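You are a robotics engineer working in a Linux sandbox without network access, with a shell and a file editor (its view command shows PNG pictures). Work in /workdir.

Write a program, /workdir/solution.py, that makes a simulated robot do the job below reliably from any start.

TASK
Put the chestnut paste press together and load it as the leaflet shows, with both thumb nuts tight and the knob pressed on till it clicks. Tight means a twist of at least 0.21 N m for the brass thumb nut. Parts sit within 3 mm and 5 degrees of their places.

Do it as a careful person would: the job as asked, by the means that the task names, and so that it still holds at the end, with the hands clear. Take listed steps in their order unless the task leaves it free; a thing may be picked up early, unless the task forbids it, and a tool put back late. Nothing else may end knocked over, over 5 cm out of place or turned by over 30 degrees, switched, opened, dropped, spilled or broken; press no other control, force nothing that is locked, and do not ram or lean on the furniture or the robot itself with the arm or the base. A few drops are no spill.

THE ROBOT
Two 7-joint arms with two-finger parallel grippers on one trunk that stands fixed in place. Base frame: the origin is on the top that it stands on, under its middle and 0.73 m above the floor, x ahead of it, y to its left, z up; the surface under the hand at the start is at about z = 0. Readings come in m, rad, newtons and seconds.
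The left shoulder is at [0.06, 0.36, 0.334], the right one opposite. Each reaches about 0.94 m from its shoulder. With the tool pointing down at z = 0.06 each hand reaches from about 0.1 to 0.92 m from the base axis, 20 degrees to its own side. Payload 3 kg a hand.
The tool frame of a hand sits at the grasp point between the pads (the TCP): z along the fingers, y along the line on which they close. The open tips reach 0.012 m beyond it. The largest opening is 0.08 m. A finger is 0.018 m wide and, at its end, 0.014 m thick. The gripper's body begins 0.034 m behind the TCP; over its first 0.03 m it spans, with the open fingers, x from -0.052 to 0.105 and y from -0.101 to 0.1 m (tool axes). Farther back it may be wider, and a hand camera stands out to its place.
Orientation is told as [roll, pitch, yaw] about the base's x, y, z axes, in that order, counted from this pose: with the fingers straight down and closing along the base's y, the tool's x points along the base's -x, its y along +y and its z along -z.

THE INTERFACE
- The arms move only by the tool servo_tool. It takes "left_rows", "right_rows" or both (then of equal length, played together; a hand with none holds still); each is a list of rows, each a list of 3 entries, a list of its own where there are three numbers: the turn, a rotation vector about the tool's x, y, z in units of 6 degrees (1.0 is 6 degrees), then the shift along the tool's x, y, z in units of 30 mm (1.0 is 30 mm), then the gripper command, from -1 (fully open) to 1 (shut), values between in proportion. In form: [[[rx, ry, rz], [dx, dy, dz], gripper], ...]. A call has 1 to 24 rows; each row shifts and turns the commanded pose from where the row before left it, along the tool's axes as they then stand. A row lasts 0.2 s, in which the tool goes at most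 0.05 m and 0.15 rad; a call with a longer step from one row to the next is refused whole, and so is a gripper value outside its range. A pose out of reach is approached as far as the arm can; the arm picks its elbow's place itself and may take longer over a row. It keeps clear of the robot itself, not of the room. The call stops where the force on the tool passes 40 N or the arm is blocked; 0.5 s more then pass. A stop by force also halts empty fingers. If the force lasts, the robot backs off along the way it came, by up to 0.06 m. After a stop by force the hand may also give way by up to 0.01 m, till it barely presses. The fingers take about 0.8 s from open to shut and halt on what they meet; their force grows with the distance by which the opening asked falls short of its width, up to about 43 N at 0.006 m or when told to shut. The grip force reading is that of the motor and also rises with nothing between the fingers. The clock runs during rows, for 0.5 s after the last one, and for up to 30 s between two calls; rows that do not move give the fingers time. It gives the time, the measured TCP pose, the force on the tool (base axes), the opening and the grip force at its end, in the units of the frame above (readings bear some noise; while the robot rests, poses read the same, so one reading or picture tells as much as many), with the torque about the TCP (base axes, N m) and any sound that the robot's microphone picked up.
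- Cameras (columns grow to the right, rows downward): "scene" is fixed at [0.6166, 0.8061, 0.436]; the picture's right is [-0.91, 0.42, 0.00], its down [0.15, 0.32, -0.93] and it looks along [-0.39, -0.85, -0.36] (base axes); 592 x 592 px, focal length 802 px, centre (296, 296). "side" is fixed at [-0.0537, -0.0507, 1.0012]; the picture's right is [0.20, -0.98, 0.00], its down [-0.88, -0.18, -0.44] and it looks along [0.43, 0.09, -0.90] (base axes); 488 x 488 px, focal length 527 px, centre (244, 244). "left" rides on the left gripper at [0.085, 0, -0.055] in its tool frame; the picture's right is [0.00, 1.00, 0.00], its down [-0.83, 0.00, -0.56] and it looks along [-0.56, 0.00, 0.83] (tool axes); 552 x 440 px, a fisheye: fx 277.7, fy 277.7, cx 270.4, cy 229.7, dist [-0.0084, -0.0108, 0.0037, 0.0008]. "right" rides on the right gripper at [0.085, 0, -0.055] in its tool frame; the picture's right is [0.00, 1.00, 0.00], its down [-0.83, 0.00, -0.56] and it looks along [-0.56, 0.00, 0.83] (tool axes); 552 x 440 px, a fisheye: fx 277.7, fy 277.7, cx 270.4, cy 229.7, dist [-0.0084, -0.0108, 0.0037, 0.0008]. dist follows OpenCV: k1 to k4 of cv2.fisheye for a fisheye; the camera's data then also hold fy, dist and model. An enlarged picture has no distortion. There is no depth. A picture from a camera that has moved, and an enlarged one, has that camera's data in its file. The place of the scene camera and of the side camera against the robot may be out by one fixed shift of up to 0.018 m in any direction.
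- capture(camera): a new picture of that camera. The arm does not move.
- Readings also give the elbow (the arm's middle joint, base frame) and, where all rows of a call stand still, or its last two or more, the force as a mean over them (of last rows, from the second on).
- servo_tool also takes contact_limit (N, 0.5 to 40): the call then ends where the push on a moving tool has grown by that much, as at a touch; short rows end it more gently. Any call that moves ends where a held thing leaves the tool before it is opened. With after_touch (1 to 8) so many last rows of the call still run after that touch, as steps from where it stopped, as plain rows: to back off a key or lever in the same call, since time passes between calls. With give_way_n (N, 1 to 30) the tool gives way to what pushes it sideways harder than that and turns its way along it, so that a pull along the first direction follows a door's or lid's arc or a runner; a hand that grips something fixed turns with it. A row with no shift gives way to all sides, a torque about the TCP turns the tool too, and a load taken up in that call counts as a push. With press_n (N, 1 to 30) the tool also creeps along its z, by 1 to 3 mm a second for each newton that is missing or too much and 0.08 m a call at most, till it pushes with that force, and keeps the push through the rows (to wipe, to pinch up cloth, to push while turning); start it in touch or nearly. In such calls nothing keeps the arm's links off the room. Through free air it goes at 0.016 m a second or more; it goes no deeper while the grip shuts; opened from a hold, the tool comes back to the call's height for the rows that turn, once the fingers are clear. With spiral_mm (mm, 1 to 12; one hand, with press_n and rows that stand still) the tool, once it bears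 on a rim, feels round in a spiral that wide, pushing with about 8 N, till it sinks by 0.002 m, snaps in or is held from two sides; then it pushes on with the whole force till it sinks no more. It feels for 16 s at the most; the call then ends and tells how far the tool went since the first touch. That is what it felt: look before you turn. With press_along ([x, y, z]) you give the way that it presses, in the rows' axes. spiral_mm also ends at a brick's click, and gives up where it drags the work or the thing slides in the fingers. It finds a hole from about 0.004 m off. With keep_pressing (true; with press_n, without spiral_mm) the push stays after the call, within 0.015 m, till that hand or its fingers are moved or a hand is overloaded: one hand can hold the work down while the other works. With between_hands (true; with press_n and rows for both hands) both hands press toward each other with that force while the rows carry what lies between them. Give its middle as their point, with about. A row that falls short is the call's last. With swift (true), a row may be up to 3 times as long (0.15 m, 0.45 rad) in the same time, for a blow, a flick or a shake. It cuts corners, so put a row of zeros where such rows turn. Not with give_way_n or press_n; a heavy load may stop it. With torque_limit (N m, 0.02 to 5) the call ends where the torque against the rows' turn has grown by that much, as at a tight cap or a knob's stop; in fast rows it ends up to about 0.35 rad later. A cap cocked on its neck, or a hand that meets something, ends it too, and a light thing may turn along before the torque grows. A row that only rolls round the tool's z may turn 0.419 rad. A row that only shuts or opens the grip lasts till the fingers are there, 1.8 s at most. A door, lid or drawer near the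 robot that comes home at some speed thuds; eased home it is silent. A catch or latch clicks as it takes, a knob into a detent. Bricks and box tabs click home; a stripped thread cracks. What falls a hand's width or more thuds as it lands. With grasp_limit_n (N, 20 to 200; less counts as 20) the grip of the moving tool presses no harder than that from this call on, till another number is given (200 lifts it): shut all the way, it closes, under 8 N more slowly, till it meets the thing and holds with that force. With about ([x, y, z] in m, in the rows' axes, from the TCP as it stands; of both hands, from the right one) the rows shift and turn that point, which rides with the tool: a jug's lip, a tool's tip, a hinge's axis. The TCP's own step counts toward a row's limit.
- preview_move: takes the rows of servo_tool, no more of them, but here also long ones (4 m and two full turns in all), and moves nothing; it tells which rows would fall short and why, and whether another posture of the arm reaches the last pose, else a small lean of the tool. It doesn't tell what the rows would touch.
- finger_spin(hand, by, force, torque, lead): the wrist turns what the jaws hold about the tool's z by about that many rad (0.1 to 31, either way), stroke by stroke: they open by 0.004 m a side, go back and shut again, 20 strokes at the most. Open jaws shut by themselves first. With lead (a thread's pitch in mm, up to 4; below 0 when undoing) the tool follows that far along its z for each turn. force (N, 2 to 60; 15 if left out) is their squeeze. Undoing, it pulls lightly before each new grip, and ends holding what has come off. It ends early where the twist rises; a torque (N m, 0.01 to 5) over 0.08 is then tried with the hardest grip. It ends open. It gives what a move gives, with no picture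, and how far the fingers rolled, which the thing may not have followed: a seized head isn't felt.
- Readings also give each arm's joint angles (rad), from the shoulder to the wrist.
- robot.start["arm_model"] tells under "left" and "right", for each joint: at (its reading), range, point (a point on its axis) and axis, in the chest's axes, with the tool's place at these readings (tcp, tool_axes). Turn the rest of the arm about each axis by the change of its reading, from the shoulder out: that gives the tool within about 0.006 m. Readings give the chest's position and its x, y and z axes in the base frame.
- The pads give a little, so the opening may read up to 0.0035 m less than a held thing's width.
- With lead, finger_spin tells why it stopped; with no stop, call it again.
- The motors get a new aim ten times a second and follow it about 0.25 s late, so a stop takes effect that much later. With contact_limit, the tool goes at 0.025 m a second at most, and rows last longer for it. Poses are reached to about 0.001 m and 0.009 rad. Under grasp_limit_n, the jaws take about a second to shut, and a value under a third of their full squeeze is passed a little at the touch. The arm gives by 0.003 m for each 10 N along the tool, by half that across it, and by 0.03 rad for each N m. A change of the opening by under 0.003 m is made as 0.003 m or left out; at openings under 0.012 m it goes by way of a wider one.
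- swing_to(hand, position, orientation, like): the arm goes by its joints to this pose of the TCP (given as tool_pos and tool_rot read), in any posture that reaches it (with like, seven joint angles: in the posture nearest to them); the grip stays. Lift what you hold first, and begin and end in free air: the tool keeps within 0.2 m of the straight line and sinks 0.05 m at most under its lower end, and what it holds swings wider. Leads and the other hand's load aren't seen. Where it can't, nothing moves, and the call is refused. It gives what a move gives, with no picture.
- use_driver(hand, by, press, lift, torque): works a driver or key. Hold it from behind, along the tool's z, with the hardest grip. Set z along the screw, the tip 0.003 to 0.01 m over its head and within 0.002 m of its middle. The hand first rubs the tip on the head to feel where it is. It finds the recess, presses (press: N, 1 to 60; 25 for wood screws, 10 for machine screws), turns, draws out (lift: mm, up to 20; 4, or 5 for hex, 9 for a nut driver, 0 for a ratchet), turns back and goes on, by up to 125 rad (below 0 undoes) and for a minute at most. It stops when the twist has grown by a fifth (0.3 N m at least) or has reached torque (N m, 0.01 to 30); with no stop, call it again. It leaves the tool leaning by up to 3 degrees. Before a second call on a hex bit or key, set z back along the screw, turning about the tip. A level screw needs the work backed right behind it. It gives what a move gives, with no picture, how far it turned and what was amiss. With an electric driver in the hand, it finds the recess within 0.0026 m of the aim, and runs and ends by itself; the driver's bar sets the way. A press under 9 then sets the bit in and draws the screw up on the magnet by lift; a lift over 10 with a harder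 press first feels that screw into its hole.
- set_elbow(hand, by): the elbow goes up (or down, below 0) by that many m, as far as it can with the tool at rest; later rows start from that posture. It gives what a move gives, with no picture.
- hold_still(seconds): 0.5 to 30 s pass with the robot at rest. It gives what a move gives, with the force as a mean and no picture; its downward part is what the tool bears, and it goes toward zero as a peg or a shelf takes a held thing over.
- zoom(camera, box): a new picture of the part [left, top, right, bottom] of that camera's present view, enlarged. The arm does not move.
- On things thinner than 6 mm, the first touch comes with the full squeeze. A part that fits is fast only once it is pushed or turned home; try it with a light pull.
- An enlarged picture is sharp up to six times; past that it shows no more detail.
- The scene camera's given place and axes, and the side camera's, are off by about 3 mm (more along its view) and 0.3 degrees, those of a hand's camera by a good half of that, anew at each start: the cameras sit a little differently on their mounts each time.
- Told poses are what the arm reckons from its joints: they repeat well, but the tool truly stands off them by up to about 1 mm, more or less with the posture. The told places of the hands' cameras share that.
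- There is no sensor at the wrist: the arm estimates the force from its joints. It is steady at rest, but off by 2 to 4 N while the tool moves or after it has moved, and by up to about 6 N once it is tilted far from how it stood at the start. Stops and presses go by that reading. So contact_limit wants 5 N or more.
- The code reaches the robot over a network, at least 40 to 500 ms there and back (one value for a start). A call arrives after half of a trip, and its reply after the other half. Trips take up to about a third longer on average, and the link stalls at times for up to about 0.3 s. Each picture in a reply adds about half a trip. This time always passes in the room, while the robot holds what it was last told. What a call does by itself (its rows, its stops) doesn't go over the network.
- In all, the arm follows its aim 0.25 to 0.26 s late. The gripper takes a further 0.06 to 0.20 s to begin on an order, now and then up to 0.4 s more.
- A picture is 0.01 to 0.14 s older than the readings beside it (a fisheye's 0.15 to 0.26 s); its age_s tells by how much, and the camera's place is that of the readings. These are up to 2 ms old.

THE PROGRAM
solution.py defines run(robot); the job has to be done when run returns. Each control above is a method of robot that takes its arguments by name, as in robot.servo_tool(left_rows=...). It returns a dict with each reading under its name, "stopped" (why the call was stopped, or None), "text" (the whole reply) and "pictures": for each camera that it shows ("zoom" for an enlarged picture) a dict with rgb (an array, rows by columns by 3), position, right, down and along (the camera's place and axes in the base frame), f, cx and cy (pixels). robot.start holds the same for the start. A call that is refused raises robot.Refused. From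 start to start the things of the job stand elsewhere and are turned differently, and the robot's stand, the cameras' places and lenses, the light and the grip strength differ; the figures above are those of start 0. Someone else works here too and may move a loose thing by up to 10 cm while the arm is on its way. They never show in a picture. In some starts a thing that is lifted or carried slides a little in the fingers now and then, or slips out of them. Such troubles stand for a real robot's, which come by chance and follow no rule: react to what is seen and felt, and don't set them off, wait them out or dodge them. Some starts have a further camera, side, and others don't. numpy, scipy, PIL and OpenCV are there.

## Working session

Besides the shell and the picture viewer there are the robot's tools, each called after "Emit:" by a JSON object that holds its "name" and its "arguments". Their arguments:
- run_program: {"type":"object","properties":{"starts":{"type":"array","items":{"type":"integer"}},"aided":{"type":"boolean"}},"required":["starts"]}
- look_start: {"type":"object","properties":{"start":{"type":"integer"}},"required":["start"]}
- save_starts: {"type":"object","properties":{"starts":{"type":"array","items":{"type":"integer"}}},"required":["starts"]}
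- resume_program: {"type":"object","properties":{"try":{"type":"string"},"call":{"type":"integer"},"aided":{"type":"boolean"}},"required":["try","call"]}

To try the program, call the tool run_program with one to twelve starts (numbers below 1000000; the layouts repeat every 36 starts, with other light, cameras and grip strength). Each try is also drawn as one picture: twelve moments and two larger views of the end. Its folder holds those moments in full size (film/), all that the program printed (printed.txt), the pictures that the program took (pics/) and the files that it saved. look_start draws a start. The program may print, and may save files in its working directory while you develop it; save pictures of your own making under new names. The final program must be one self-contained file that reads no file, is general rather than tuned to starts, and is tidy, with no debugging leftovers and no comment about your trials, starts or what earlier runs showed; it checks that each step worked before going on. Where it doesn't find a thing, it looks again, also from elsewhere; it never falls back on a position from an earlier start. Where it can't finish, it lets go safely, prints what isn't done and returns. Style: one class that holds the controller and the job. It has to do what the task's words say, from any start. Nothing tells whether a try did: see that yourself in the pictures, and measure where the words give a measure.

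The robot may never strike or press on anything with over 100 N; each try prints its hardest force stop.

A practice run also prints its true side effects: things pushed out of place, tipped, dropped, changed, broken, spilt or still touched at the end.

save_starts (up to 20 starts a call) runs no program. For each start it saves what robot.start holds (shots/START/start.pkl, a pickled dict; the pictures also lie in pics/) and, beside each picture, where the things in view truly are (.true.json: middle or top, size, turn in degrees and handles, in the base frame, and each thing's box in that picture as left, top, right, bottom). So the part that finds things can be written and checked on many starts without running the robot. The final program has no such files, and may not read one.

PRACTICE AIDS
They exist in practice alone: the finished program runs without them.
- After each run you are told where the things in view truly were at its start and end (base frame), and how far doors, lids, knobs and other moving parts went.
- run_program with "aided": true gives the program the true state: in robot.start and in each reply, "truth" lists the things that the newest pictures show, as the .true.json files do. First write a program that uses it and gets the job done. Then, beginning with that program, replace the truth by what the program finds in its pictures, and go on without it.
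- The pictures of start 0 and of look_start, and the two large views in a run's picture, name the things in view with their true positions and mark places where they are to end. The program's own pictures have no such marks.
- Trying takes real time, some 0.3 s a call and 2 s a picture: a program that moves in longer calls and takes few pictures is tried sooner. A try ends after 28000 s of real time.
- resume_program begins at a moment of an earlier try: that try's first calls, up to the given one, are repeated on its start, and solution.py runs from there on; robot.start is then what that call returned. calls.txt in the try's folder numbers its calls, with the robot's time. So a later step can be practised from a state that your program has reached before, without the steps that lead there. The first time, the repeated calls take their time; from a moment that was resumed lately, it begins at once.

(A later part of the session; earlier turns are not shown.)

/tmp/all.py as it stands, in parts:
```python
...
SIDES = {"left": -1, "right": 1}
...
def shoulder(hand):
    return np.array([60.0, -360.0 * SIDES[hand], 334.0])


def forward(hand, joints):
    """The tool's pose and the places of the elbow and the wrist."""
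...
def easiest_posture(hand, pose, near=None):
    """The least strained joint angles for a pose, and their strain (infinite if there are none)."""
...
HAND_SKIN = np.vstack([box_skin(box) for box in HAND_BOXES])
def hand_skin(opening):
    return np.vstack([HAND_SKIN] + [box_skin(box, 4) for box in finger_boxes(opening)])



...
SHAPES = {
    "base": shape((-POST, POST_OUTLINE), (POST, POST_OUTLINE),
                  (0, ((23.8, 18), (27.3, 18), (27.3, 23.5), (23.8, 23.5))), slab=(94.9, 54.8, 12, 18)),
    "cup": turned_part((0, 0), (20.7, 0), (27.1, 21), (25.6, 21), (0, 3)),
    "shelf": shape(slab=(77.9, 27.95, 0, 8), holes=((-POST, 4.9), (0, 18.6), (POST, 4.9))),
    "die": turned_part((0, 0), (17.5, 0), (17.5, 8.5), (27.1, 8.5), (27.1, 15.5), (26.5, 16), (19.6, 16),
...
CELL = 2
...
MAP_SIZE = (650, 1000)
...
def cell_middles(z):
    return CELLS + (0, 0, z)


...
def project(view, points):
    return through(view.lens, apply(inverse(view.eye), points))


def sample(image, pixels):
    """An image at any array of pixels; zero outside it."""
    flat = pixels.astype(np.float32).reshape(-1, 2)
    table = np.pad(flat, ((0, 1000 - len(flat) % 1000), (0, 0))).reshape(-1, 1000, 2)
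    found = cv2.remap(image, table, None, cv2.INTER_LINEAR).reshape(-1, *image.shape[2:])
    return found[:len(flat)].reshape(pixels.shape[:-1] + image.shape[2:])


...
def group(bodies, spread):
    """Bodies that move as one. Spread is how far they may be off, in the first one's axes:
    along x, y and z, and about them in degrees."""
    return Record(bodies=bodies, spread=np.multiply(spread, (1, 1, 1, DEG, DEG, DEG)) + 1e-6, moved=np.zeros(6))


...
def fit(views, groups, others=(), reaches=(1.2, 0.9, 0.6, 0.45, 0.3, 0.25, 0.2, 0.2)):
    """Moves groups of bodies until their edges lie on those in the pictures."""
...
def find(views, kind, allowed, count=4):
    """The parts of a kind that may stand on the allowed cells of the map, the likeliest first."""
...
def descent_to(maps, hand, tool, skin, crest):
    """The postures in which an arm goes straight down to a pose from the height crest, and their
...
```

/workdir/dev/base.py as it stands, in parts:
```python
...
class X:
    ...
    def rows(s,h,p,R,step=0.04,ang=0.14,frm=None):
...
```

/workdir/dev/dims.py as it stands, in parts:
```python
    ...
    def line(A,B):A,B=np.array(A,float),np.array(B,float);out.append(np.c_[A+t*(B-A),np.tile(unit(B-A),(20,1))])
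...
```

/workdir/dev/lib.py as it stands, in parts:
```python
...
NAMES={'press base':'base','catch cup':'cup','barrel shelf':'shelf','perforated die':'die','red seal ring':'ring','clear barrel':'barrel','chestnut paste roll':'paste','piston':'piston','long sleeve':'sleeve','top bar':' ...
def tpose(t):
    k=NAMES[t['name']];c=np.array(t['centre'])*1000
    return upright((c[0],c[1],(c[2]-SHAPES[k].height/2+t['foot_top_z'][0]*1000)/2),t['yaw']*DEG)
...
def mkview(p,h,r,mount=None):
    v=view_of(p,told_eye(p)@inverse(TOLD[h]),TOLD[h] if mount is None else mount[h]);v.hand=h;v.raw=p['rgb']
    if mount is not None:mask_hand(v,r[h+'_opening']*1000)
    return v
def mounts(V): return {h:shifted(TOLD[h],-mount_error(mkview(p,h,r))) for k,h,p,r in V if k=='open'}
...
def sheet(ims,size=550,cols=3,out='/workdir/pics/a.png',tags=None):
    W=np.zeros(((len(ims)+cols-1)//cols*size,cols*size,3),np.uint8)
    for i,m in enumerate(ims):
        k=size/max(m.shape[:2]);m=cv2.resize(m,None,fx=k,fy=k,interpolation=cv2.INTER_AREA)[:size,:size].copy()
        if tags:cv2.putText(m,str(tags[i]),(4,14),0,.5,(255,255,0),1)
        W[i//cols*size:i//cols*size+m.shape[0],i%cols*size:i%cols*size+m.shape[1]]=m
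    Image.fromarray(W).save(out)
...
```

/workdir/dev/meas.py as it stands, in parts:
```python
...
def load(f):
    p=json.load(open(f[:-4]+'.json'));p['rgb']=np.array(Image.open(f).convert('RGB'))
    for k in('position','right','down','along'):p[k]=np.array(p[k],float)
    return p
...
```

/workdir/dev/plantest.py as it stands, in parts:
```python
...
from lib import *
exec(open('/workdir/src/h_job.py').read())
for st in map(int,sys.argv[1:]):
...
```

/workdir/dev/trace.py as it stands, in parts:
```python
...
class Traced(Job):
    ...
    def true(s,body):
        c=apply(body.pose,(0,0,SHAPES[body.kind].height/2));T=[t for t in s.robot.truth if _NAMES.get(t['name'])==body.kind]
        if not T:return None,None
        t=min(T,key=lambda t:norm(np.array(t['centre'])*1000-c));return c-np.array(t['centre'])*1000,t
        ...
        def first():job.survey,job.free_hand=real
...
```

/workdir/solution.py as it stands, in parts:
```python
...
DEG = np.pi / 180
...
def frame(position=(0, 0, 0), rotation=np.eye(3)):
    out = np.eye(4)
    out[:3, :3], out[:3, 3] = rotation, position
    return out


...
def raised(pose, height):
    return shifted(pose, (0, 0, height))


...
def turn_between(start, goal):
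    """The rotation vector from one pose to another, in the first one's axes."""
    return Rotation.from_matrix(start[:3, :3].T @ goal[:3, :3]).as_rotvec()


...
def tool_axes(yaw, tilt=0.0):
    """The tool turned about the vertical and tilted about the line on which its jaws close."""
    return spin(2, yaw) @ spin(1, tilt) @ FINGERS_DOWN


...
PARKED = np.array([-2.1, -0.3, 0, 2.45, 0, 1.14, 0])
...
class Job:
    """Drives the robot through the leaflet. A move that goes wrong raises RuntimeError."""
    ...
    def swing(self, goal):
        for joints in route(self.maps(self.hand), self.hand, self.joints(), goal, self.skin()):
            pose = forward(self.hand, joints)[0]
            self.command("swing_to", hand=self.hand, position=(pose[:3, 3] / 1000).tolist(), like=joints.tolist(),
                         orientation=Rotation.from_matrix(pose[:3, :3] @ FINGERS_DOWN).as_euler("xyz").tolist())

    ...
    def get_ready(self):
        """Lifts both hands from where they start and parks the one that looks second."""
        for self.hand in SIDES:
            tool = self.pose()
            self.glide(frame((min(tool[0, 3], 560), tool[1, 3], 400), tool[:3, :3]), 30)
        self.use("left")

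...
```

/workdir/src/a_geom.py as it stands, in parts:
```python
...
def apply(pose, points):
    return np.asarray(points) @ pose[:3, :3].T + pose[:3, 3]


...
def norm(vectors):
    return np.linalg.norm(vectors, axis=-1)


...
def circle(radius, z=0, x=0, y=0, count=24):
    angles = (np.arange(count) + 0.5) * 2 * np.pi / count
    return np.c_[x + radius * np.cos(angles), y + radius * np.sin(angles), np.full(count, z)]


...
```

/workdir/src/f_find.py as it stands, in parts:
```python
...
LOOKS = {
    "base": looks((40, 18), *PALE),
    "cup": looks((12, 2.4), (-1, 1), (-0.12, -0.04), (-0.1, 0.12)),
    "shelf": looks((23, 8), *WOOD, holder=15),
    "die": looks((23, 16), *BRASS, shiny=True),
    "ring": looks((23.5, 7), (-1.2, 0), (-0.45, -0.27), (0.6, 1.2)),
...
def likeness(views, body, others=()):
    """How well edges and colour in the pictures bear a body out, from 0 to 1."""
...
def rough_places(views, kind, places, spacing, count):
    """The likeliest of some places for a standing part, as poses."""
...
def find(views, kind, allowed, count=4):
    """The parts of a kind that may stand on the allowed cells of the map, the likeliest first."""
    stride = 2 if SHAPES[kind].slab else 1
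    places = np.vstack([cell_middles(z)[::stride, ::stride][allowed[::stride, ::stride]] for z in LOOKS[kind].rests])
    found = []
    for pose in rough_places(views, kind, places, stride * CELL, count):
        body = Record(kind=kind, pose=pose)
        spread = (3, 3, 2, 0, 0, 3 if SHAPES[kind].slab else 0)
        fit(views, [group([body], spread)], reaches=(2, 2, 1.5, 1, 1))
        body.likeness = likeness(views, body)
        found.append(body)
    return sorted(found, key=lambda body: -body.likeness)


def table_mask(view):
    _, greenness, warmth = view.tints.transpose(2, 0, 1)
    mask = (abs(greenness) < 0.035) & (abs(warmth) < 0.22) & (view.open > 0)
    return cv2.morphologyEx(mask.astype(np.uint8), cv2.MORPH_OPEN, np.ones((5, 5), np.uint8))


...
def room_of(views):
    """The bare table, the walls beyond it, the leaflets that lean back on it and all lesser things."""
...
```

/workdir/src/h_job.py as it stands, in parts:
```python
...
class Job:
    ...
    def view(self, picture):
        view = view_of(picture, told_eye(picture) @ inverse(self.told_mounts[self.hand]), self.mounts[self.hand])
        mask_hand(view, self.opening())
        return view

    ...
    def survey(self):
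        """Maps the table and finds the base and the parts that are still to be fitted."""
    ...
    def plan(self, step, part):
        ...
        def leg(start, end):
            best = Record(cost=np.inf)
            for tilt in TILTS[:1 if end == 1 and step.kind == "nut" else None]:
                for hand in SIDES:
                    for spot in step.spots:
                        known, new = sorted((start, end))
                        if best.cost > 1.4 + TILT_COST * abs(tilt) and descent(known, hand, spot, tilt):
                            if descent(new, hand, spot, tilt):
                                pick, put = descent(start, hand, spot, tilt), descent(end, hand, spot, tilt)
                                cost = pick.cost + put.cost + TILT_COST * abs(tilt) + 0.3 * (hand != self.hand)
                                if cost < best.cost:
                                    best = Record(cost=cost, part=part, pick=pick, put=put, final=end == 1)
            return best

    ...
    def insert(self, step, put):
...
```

```bash
cd /workdir && python3 - <<'E'
def sub(f,a,b):
    s=open(f).read();assert s.count(a)==1,(f,a,s.count(a));open(f,'w').write(s.replace(a,b))
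sub('/workdir/src/f_find.py','''    places = np.vstack([cell_middles(z)[::stride, ::stride][allowed[::stride, ::stride]] for z in LOOKS[kind].rests])
    found = []
    for pose in rough_places(views, kind, places, stride * CELL, count):
        body = Record(kind=kind, pose=pose)
        spread = (3, 3, 2, 0, 0, 3 if SHAPES[kind].slab else 0)
        fit(views, [group([body], spread)], reaches=(2, 2, 1.5, 1, 1))
        body.likeness = likeness(views, body)
        found.append(body)
    return sorted(found, key=lambda body: -body.likeness)''','''    found = []
    for z in LOOKS[kind].rests:
        places = cell_middles(z)[::stride, ::stride][allowed[::stride, ::stride]]
        for pose in rough_places(views, kind, places, stride * CELL, count):
            body = Record(kind=kind, pose=pose)
            fit(views, [group([body], (3, 3, 2, 0, 0, 3 if SHAPES[kind].slab else 0))], reaches=(2, 2, 1.5, 1, 1))
            body.likeness = likeness(views, body)
            found.append(body)
    return found''')
sub('/workdir/src/f_find.py',', the likeliest first."""\n    stride','."""\n    stride')
sub('/workdir/src/h_job.py','0.3 * (hand != self.hand)','0.6 * (hand != self.hand)')
E
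cat > /tmp/t.py <<'E'
import sys;sys.path.insert(0,'/workdir/dev')
from lib import *
V,T=survey(10);M=mounts(V);W=[mkview(p,h,r,M) for k,h,p,r in V if k=='fish'];room=room_of(W)
ims=[]
for v in W:
    m=table_mask(v);im=v.raw.copy();im[m>0]=im[m>0]*.6+np.array([100,0,100]);ims.append(im)
    b=[t for t in T if t['name']=='press base'][0];px=project(v,apply(tpose(b),circle(40,18,count=6)));print(sample(v.tints,px).round(2).tolist())
sheet(ims,552,3)
E
python3 /tmp/t.py; python3 - <<'E'
import cv2,numpy as np
ims=[cv2.imread(f'/workdir/pics/map{i}.png')[100:560] for i in (4,10,5,8)]
cv2.imwrite('/workdir/pics/b.png',np.vstack([np.hstack(ims[:2]),np.hstack(ims[2:])]))
E
```

```text
[[0.44999998807907104, -0.05999999865889549, 0.07999999821186066], [0.44999998807907104, -0.05999999865889549, 0.05000000074505806], [0.4300000071525574, -0.05999999865889549, 0.09000000357627869], [0.46000000834465027, -0.07000000029802322, 0.05000000074505806], [0.46000000834465027, -0.05999999865889549, 0.05999999865889549], [0.4399999976158142, -0.05000000074505806, 0.07999999821186066]]
[[0.38999998569488525, -0.05000000074505806, 0.2199999988079071], [0.44999998807907104, -0.03999999910593033, 0.1899999976158142], [0.4300000071525574, -0.03999999910593033, 0.20000000298023224], [0.4699999988079071, -0.03999999910593033, 0.18000000715255737], [0.4399999976158142, -0.03999999910593033, 0.20999999344348907], [0.3799999952316284, -0.05000000074505806, 0.2199999988079071]]
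[[0.3100000023841858, -0.03999999910593033, 0.1599999964237213], [0.3100000023841858, -0.05000000074505806, 0.15000000596046448], [0.28999999165534973, -0.05000000074505806, 0.1599999964237213], [-0.2199999988079071, -0.05000000074505806, 0.12999999523162842], [0.30000001192092896, -0.03999999910593033, 0.10999999940395355], [0.3199999928474426, -0.05000000074505806, 0.15000000596046448]]
[[0.27000001072883606, -0.05999999865889549, 0.10000000149011612], [0.5199999809265137, -0.05000000074505806, 0.07999999821186066], [0.5199999809265137, -0.05000000074505806, 0.11999999731779099], [0.5299999713897705, -0.05000000074505806, 0.11999999731779099], [0.5299999713897705, -0.05000000074505806, 0.10000000149011612], [0.5299999713897705, -0.05000000074505806, 0.10000000149011612]]
[[0.6399999856948853, -0.029999999329447746, 0.09000000357627869], [0.6499999761581421, -0.03999999910593033, 0.07000000029802322], [0.6200000047683716, -0.019999999552965164, 0.14000000059604645], [0.6299999952316284, -0.029999999329447746, 0.10000000149011612], [0.6499999761581421, -0.029999999329447746, 0.07999999821186066], [0.46000000834465027, -0.05000000074505806, 0.09000000357627869]]
[[0.75, -0.019999999552965164, 0.10999999940395355], [0.7599999904632568, -0.029999999329447746, 0.07000000029802322], [0.0, 0.0, 0.0], [0.0, 0.0, 0.0], [0.75, -0.019999999552965164, 0.10999999940395355], [0.6299999952316284, -0.019999999552965164, 0.1599999964237213]]
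```

View /workdir/pics/a.png

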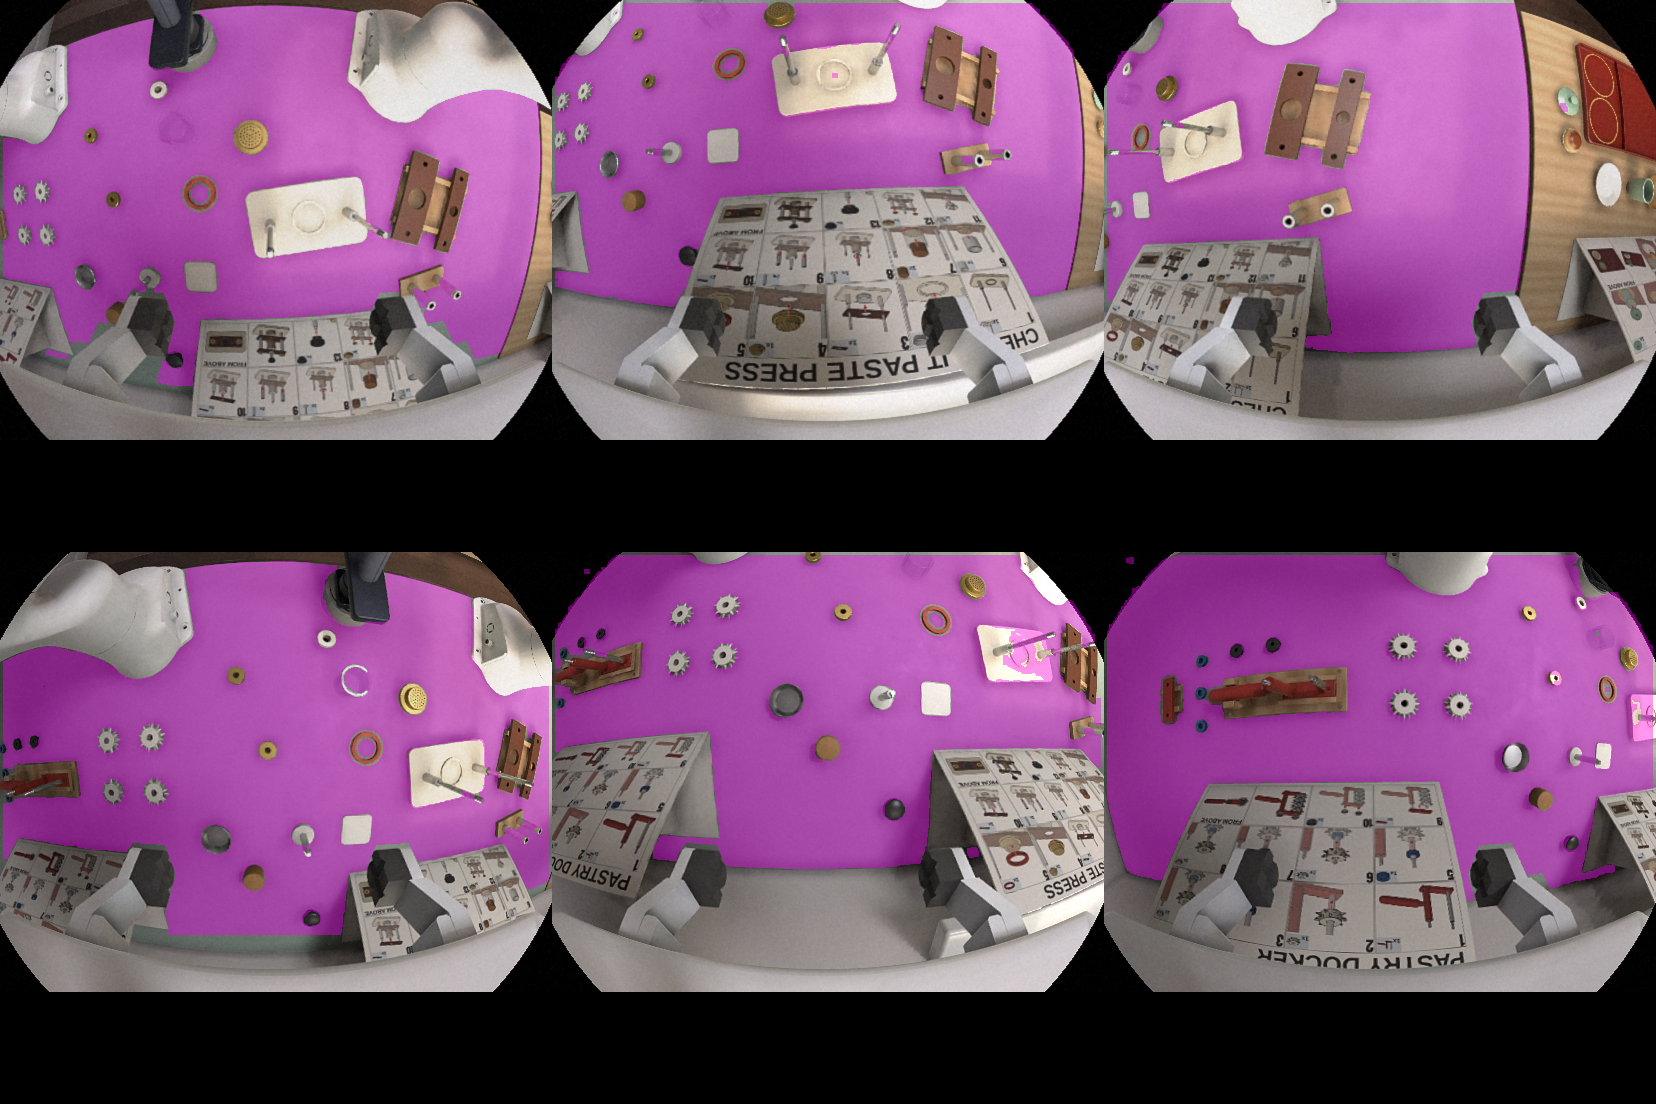

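View /workdir/pics/b.png

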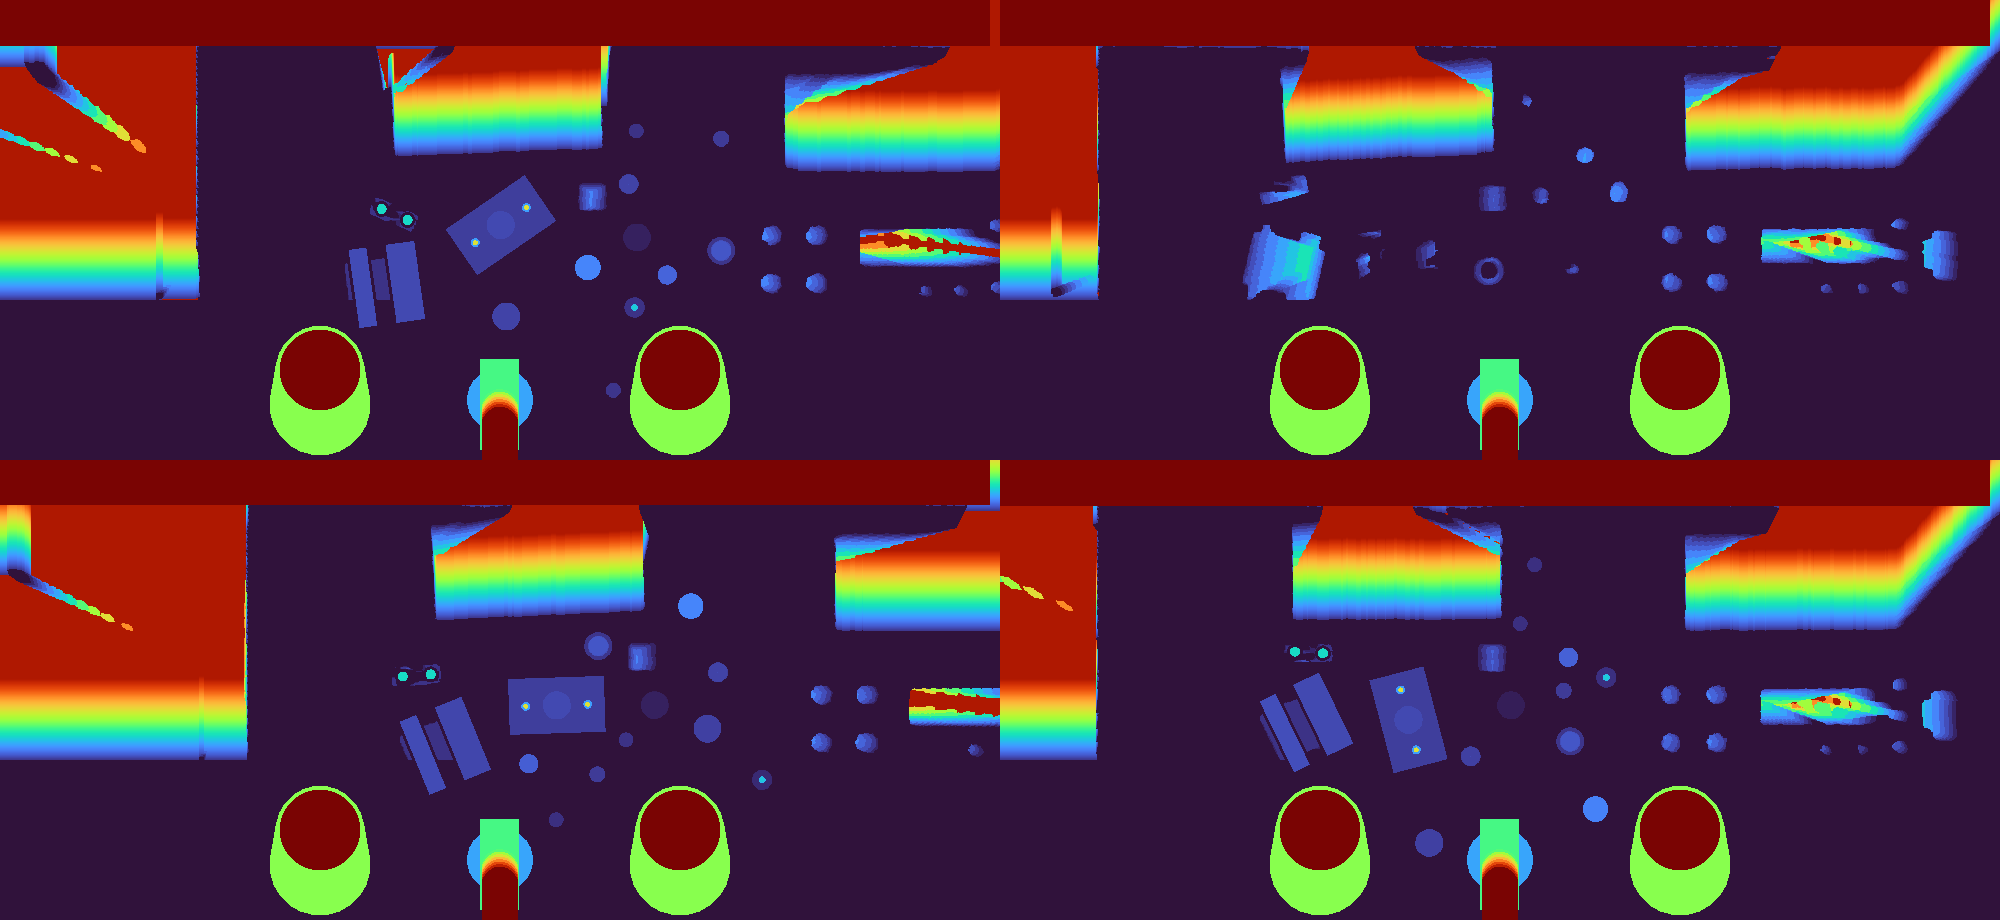

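```bash
cd /workdir && python3 - <<'E'
def sub(f,a,b):
    s=open(f).read();assert s.count(a)==1,(f,a,s.count(a));open(f,'w').write(s.replace(a,b))
sub('/workdir/src/f_find.py','''    mask = (abs(greenness) < 0.035) & (abs(warmth) < 0.22) & (view.open > 0)''','''    mask = (abs(greenness) < 0.035) & (abs(warmth) < 0.22) & (view.rgb.max(2) < 220) & (view.open > 0)''')
E
cat >> dev/lib.py <<'E'
def layout(st):
    T=[]
    for f in glob.glob(f'/workdir/shots/{st}/pics/*.true.json'):
        d=json.load(open(f));d=d if isinstance(d,list) else d.get('things',d)
        for t in d:
            if not any(u['name']==t['name'] and norm(np.subtract(u['centre'],t['centre']))<.01 for u in T):T.append(t)
    return T
E
cat > /tmp/t.py <<'E'
import sys;sys.path.insert(0,'/workdir/dev')
from lib import *
im=np.full((900,1700,3),255,np.uint8);px=lambda p:(int(850-p[1]),int(720-p[0]))
for h in SIDES:
    for r in(82,210,280):cv2.circle(im,px(shoulder(h)),r,(200,200,200),1)
cv2.circle(im,px((0,0)),55,(200,200,200),1)
for st in range(20):
    for t in layout(st):
        if t['name'] in NAMES:
            k=NAMES[t['name']];p=tpose(t)
            if k=='base':cv2.line(im,px(apply(p,(62,0,0))),px(apply(p,(-62,0,0))),(255,0,0),2)
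            c={'base':(255,0,0),'shelf':(150,80,0),'bar':(150,80,0),'sleeve':(0,150,0)}.get(k,(0,0,0))
            cv2.circle(im,px(p[:3,3]),2,c,-1);cv2.putText(im,k[:2]+str(st),px(p[:3,3]),0,.38,c,1)
Image.fromarray(im).save('/workdir/pics/a.png')
E
python3 /tmp/t.py
```

```text
(no output)
```

View /workdir/pics/a.png

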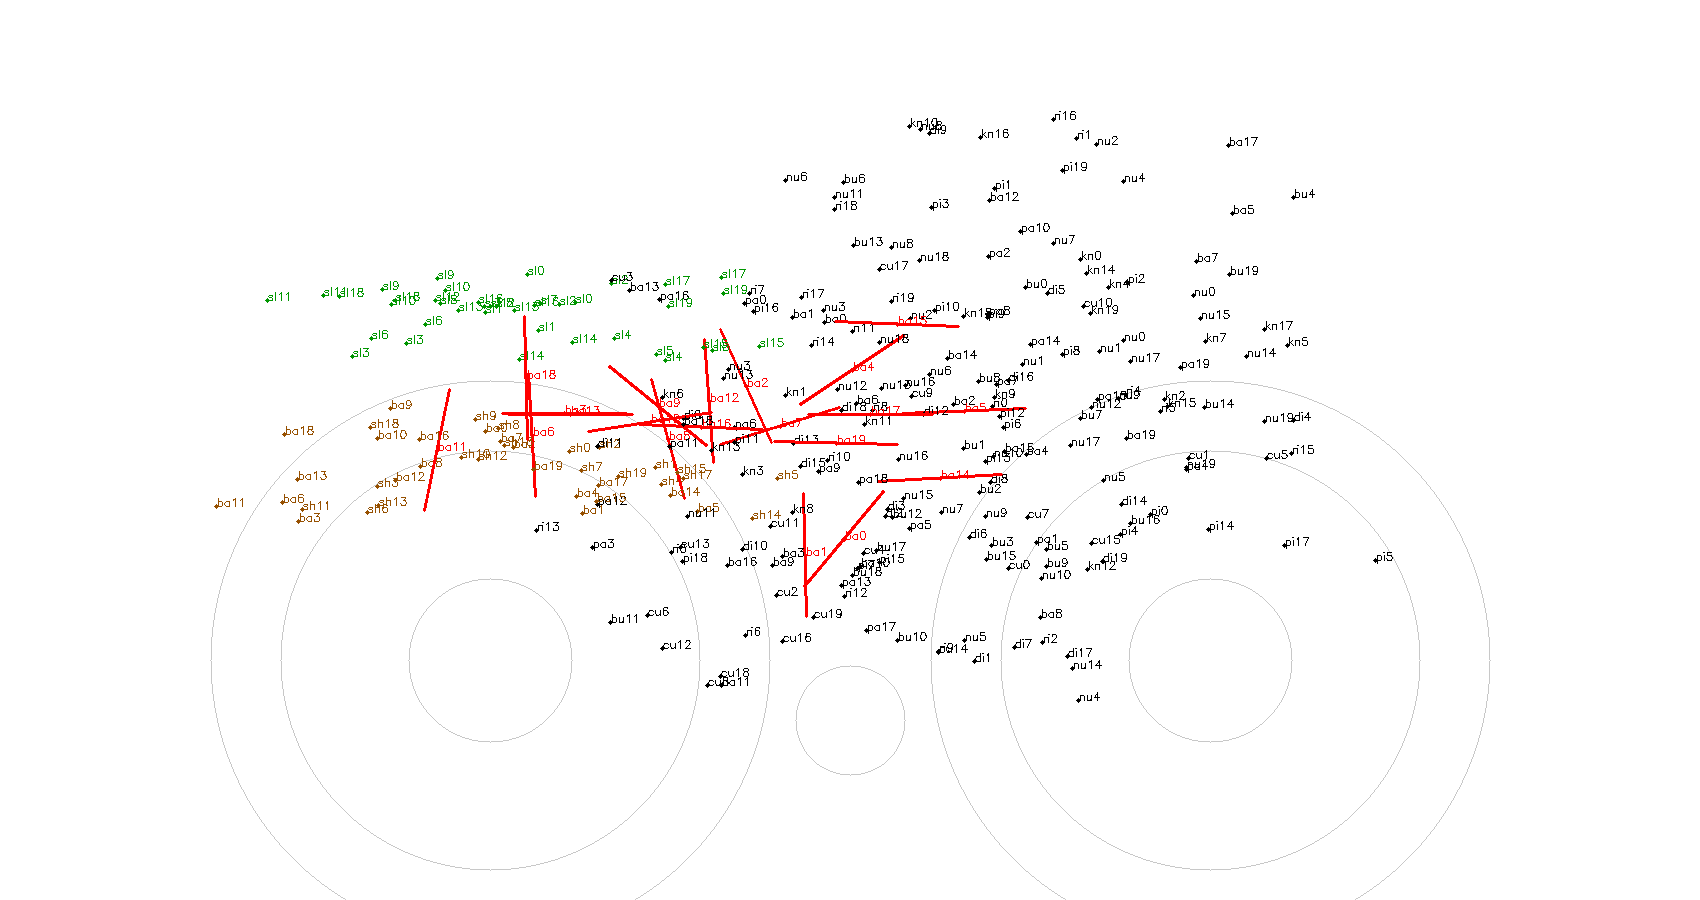

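```bash
cd /workdir && cat > dev/x1.py <<'E'

import pickle
def run(robot):
    s=Job(robot);s.get_ready();out=[]
    def sw(h,q):
        s.hand=h;s.swing(np.array(q))
    for h,o in(('left','right'),('right','left')):
        sw(o,[-1.57,*PARKED[1:]]);sw(h,[0.6,-.5,0,2.5,0,1.14,0]);P=s.pose();sg=-SIDES[h]
        def ask(T,tag):
            A=raised(T,270);rows=[]
            for a,b in((P,A),(A,T)):rows.append([(turn_between(a,b)/(6*DEG)).tolist(),((b[:3,3]-a[:3,3])@a[:3,:3]/30).tolist(),0.5])
            try:t=robot.preview_move(**{h+'_rows':rows})['text']
            except robot.Refused as e:t='REFUSED '+str(e)
            out.append((h,tag,T,t));pickle.dump(out,open('out.pkl','wb'))
        for x in(20,60,100,140):
            for y in(60,100,140,180,225):
                if np.hypot(x,y)<95:continue
                for yaw in(-135,-90,-45,0,45,90):
                    for side in(1,-1):ask(frame((x,sg*side*y,20),tool_axes(sg*yaw*DEG)),(x,side*y,yaw,0))
                b=np.arctan2(y-360,x-60)
                for d in(-30,0,30):
                    for tilt in(24,36,48):ask(frame((x,sg*y,20),tool_axes(sg*(b+d*DEG),tilt*DEG)),(x,y,d,tilt))
E
cat src/*.py dev/x1.py > solution.py; python3 -c "
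import sys;sys.path.insert(0,'dev')
from lib import *
print(tool_axes(0,30*DEG)[:,2], tool_axes(0,30*DEG)[:,0])"
```

```text
[-0.5   0.   -0.87] [-0.87  0.    0.5 ]
```

Emit:
{"name": "run_program", "arguments": {"starts": [0]}}

```text
start 0: the program ran to its end; ended at 362 s after 766 calls; force stops 0; side effects: none; picture: runs/023_start0/film.png
truly, at the start (base frame, m): press base middle [0.181, 0.006, 0.089], turned 140.0 degrees; catch cup middle [0.152, -0.158, 0.01], turned -56.0 degrees; barrel shelf middle [0.269, 0.281, 0.019], turned -13.0 degrees; perforated die middle [0.302, 0.167, 0.015], turned 177.0 degrees; red seal ring middle [0.314, -0.142, 0.004], turned -94.0 degrees; clear barrel middle [0.398, 0.026, 0.025], turned 164.0 degrees; chestnut paste roll middle [0.417, 0.106, 0.018], turned 11.0 degrees; piston middle [0.206, -0.3, 0.043], turned 98.0 degrees; long sleeve middle [0.446, 0.323, 0.053], turned -121.0 degrees; long sleeve middle [0.418, 0.275, 0.053], turned -121.0 degrees; top bar middle [0.289, 0.365, 0.02], turned -13.0 degrees; guide bush middle [0.433, -0.175, 0.009], turned 98.0 degrees; brass thumb nut middle [0.38, -0.273, 0.007], turned 87.0 degrees; brass thumb nut middle [0.425, -0.343, 0.007], turned -160.0 degrees; round knob middle [0.461, -0.23, 0.013], turned -99.0 degrees; press leaflet middle [0.595, 0.109, 0.133], turned -88.0 degrees
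truly, at the end (base frame, m): press base middle [0.181, 0.006, 0.089], turned 140.0 degrees; catch cup middle [0.152, -0.158, 0.01], turned -56.0 degrees; barrel shelf middle [0.269, 0.281, 0.019], turned -13.0 degrees; perforated die middle [0.302, 0.167, 0.015], turned 177.0 degrees; red seal ring middle [0.314, -0.142, 0.004], turned -94.0 degrees; clear barrel middle [0.398, 0.026, 0.025], turned 164.0 degrees; chestnut paste roll middle [0.417, 0.106, 0.018], turned 11.0 degrees; piston middle [0.206, -0.3, 0.043], turned 98.0 degrees; long sleeve middle [0.446, 0.323, 0.053], turned -121.0 degrees; long sleeve middle [0.418, 0.275, 0.053], turned -121.0 degrees; top bar middle [0.289, 0.365, 0.02], turned -13.0 degrees; guide bush middle [0.433, -0.175, 0.009], turned 98.0 degrees; brass thumb nut middle [0.38, -0.273, 0.007], turned 87.0 degrees; brass thumb nut middle [0.425, -0.343, 0.007], turned -160.0 degrees; round knob middle [0.461, -0.23, 0.013], turned -99.0 degrees; teacup lid middle [0.206, 0.795, 0.015], turned -90.0 degrees
```

```bash
cd /workdir && cat > /tmp/t.py <<'E'
import sys,re;sys.path.insert(0,'/workdir/dev')
from lib import *
from collections import Counter
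O=pickle.load(open('/workdir/runs/023_start0/out.pkl','rb'))
print(Counter(re.sub(r'[\d.]+','N',t)[:260] for h,tag,T,t in O).most_common(14))
import g if False else None
E
sed -i '$d' /tmp/t.py; cat >> /tmp/t.py <<'E'
def code(t):
    if 'every row' in t:return '.'
    c='j' if 'at its end' in t else 'c' if 'clear' in t.split(';')[0] or 'itself' in t.split(';')[0] else '?'
    return c.upper() if 'no clear posture' in t else c
for h in SIDES:
    print(h,'far side / near side vertical (yaw -135..90) / near tilted (d -30,0,30 x tilt 24,36,48); second line: my IK (+ ok, - none)')
    for x in(20,60,100,140):
        l=m=''
        for y in(60,100,140,180,225):
            for sel in(lambda g:g[1]==-y and g[3]==0,lambda g:g[1]==y and g[3]==0,lambda g:g[1]==y and g[3]>0):
                S=[o for o in O if o[0]==h and o[1][0]==x and sel(o[1])]
                l+=''.join(code(o[3]) for o in S)+' '
                Z=np.zeros((9,)+MAP_SIZE,np.float32)-1
                m+=''.join('+' if descent_to(Z,h,o[2],HAND_SKIN[:5],290) else '-' for o in S)+' '
            l+='| ';m+='| '
        print('%3d'%x,l);print('   ',m)
E
python3 /tmp/t.py
```

```text
[('every row is in reach', 295), ("left hand would fall short: row N (row N: the arm would meet the robot's body; short by N m and N rad; no clear posture reaches the last pose from here; it does with the tool turned by [N, N, N] rad about the base axes)", 36), ("left hand would fall short: row N (row N: the arm would meet the robot's body; short by N m and N rad; no clear posture reaches the last pose from here; it does with the tool turned by [-N, N, N] rad about the base axes)", 30), ("left hand would fall short: row N, N (row N: the arm would meet the robot's body; short by N m and N rad; no clear posture reaches the last pose from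 here)", 24), ("right hand would fall short: row N, N (row N: the arm would meet the robot's body; short by N m and N rad; no clear posture reaches the last pose from here)", 24), ("left hand would fall short: row N, N (row N: the arm would meet the robot's body; short by N m and N rad; no clear posture reaches the last pose from here; it does with the tool turned by [N, N, N] rad about the base axes)", 21), ('left hand would fall short: row N (row N: joint N, N at its end (N is at the shoulder); short by N m and N rad; another posture of the arm reaches the last pose)', 21), ("right hand would fall short: row N, N (row N: the arm would meet the robot's body; short by N m and N rad; another posture of the arm reaches the last pose)", 20), ('right hand would fall short: row N (row N: joint N, N at its end (N is at the shoulder); short by N m and N rad; another posture of the arm reaches the last pose)', 20), ("right hand would fall short: row N (row N: the arm would meet the robot's body; short by N m and N rad; no clear posture reaches the last pose from here; it does with the tool turned by [N, N, -N] rad about the base axes)", 19), ("left hand would fall short: row N, N (row N: the arm would meet the robot's body; short by N m and N rad; another posture of the arm reaches the last pose)", 18), ("right hand would fall short: row N (row N: the arm would meet the robot's body; short by N m and N rad; no clear posture reaches the last pose from here; it does with the tool turned by [-N, N, -N] rad about the base axes)", 14), ("right hand would fall short: row N (row N: the arm would meet the robot's body; short by N m and N rad; no clear posture reaches the last pose from here; it does with the tool turned by [-N, N, N] rad about the base axes)", 12), ("right hand would fall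 short: row N (row N: the arm would meet the robot's body; short by N m and N rad; no clear posture reaches the last pose from here; it does with the tool turned by [N, N, N] rad about the base axes)", 12)]
left far side / near side vertical (yaw -135..90) / near tilted (d -30,0,30 x tilt 24,36,48); second line: my IK (+ ok, - none)
 20    | ?????? ..???J ????????? | ?????? jjjjjJ .?????..? | ?..??? ?????j ..?.??... | ?????? ???J?? ????????. | 
       | ++++-+ ------ +++++++++ | ++++-+ ------ +++++++++ | ++++-+ ------ -++-++-++ | ++++++ ------ --+--+--+ | 
 60    | ?????? ..?.?j ???.????? | .?.??? jjjjjj .??..?..? | ...??? ?????j .??...... | ?????? ?????? ??.??.??? | 
       | ++++-+ ------ +++++++++ | ++++-+ ------ +++++++++ | ++++-+ ------ -++-++-++ | ++++-+ ------ --+--+--+ | 
100 ?.?.?? ..?.J? .???????? | ..?.?? .....j ..?.????? | ....?? jjjjjj ..?...... | ..???? ?J???j ......... | ?????? ?J???? ??.??.??. | 
    ++++-+ ++++++ +++++++++ | ++++-+ ------ +++++++++ | ++++-+ ------ +++++++++ | ++++-+ ------ -++-++-++ | ++++++ ------ --+--+--+ | 
140 .....? ....?? ..?..?... | .....? ...... ......... | .....? ?jjjjj ......... | ..???? JJJJ?j ......... | ?.??J? ?????? J..?..?.. | 
    ++++-+ ++++++ +++++++++ | ++++-+ ------ +++++++++ | ++++-+ ------ +++++++++ | ++++-+ ------ -++-++-++ | ++++++ ------ --+--+--+ | 
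right far side / near side vertical (yaw -135..90) / near tilted (d -30,0,30 x tilt 24,36,48); second line: my IK (+ ok, - none)
 20    | ?????? ..???J ????????? | ?????? j?jjjJ .?????..? | ?..??? ?????j ..?.??... | ?????? ???J?? ????????. | 
       | ++++-+ ------ +++++++++ | ++++-+ ------ +++++++++ | ++++-+ ------ -++-++-++ | ++++++ ------ --+--+--+ | 
 60    | ?????? ..?.?j ???.????? | ?..??? jjjjjj .??..?..? | ...??? ?????j .??...... | ?????? ?????? ??.??.??? | 
       | ++++-+ ------ +++++++++ | ++++-+ ------ +++++++++ | ++++-+ ------ -++-++-++ | ++++-+ ------ --+--+--+ | 
100 ?.?.?? ..?.J? .???????? | ....?? ?...?j ..?.????? | ....?? jjjjjj ..?...... | ..???? ?J???j ......... | ?????? ?J???? ??.??.??. | 
    ++++-+ ++++++ +++++++++ | ++++-+ ------ +++++++++ | ++++-+ ------ +++++++++ | ++++-+ ------ -++-++-++ | ++++++ ------ --+--+--+ | 
140 .....? ....?? ..?..?... | .....? ...... ......... | .....? ?jjjjj ......... | ..???? JJJJ?j ......... | ?.??J? ?????? J..?..?.. | 
    ++++-+ ++++++ +++++++++ | ++++-+ ------ +++++++++ | ++++-+ ------ +++++++++ | ++++-+ ------ -++-++-++ | ++++++ ------ --+--+--+ | 
```

```bash
cd /workdir && cat > /tmp/t2.py <<'E'
import sys,re;sys.path.insert(0,'/workdir/dev')
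from lib import *
O=pickle.load(open('/workdir/runs/023_start0/out.pkl','rb'))
def seg(P,a,b):
    a,b=np.array(a,float),np.array(b,float);t=np.clip((P-a)@(b-a)/((b-a)@(b-a)),0,1);return norm(P-a-t[:,None]*(b-a)).min()
def box(P,lo,hi):return norm(P-np.clip(P,lo,hi)).min()
def cyl(P,x,y,r,top):return np.hypot(np.maximum(norm(P[:,:2]-(x,y))-r,0),np.maximum(P[:,2]-top,0)).min()
skin=hand_skin(20);rows=[]
for h,tag,T,t in O:
    q=None;F=[];o='left' if h=='right' else 'right';S=shoulder(o);W=shoulder(h)
    for z in np.linspace(0,270,7):
        q,_=easiest_posture(h,raised(T,z),q)
        if q is None:break
        P,e,w=forward(h,q);H=apply(P,skin);fa=np.linspace(e,w,12);wr=np.linspace(w,apply(P,(0,0,-207)),4)
        pole=((-15,0,100),(-135,0,700));hs=(S+(62,0,0),S-(62,0,0))
        F.append([seg(H,*pole)-20,box(H,(-100,-25,70),(65,25,105)),cyl(H,0,0,55,55),seg(H,*hs)-55,cyl(H,*S[:2],70,140),cyl(H,*S[:2],55,390),cyl(H,*W[:2],70,140),cyl(H,*W[:2],55,390),seg(fa,*pole)-20,seg(wr,*pole)-20,seg(wr,*hs)-55,box(wr,(-100,-25,70),(65,25,105))])
    if q is None:continue
    r=0 if 'every row' in t else 2 if re.search(r'short: row 2 ',t) else 1
    rows.append((h,tag,r,np.min(F,0),t))
names='Hpole Hbrack Hfoot Hhous Hidlefoot Hidle1 Hownfoot Hown1 Fpole Wpole Whous Wbrack'.split()
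ok=np.array([r[3] for r in rows if r[2]==0]);print(len(ok),len(rows))
for n,c in zip(names,ok.T):print(n,np.sort(c)[:10].round())
lo=ok.min(0)
for h,tag,r,f,t in rows:
    if r and h=='left' and (f>lo).all():print(h,tag,'row',r,' '.join(f'{n} {v:.0f}' for n,v,l in zip(names,f,lo) if v<l+30),'|',t[t.find('(')+8:t.find('(')+75])
E
python3 /tmp/t2.py
```

```text
229 460
Hpole [-20. -19. -19. -19. -19. -16. -14.  -5.  -1.   3.]
Hbrack [0. 0. 0. 0. 0. 0. 0. 0. 0. 0.]
Hfoot [0. 0. 0. 0. 0. 0. 0. 0. 0. 0.]
Hhous [28. 28. 32. 32. 32. 32. 36. 36. 36. 36.]
Hidlefoot [29. 29. 30. 30. 30. 34. 49. 49. 51. 51.]
Hidle1 [44. 44. 45. 45. 45. 49. 64. 64. 66. 66.]
Hownfoot [20. 20. 21. 21. 26. 26. 26. 26. 26. 26.]
Hown1 [35. 35. 36. 36. 41. 41. 41. 41. 41. 41.]
Fpole [ 74.  74.  75.  75.  90.  90.  90.  91. 100. 100.]
Wpole [56. 56. 66. 66. 66. 66. 68. 68. 69. 69.]
Whous [ 82.  82. 126. 126. 126. 126. 126. 126. 126. 126.]
Wbrack [54. 54. 54. 54. 54. 54. 71. 71. 72. 72.]
left (20, 225, -30, 48) row 2 Hownfoot 26 Hown1 41 | the arm would meet the robot's body; short by 0.112 m and 0.0 rad; 
left (20, 225, 0, 48) row 2 Hownfoot 27 Hown1 42 Wpole 58 Wbrack 75 | the arm would meet the robot's body; short by 0.225 m and 0.0 rad; 
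left (60, -100, 90, 0) row 1 Hbrack 23 Hfoot 14 Fpole 88 | the arm would meet the robot's body; short by 0.072 m and 0.401 rad
left (60, -140, -90, 0) row 2 Hbrack 10 Hfoot 3 Fpole 90 | the arm would meet the robot's body; short by 0.174 m and 0.0 rad; 
left (60, -140, 90, 0) row 1 Hidlefoot 45 Hidle1 60 Fpole 98 | the arm would meet the robot's body; short by 0.084 m and 0.436 rad
left (60, 180, -30, 36) row 2 Hownfoot 49 Hown1 64 Wpole 61 | the arm would meet the robot's body; short by 0.056 m and 0.0 rad; 
left (60, 225, 30, 48) row 2 Hbrack 19 Hownfoot 20 Hown1 35 | the arm would meet the robot's body; short by 0.134 m and 0.0 rad; 
left (100, -100, 90, 0) row 1 Hbrack 30 Hfoot 21 | the arm would meet the robot's body; short by 0.051 m and 0.297 rad
left (100, -140, 90, 0) row 1 Hidlefoot 48 Hidle1 63 | the arm would meet the robot's body; short by 0.063 m and 0.349 rad
left (140, -100, 90, 0) row 1 Hfoot 29 | the arm would meet the robot's body; short by 0.035 m and 0.209 rad
left (140, -140, 90, 0) row 1  | the arm would meet the robot's body; short by 0.046 m and 0.262 rad
```

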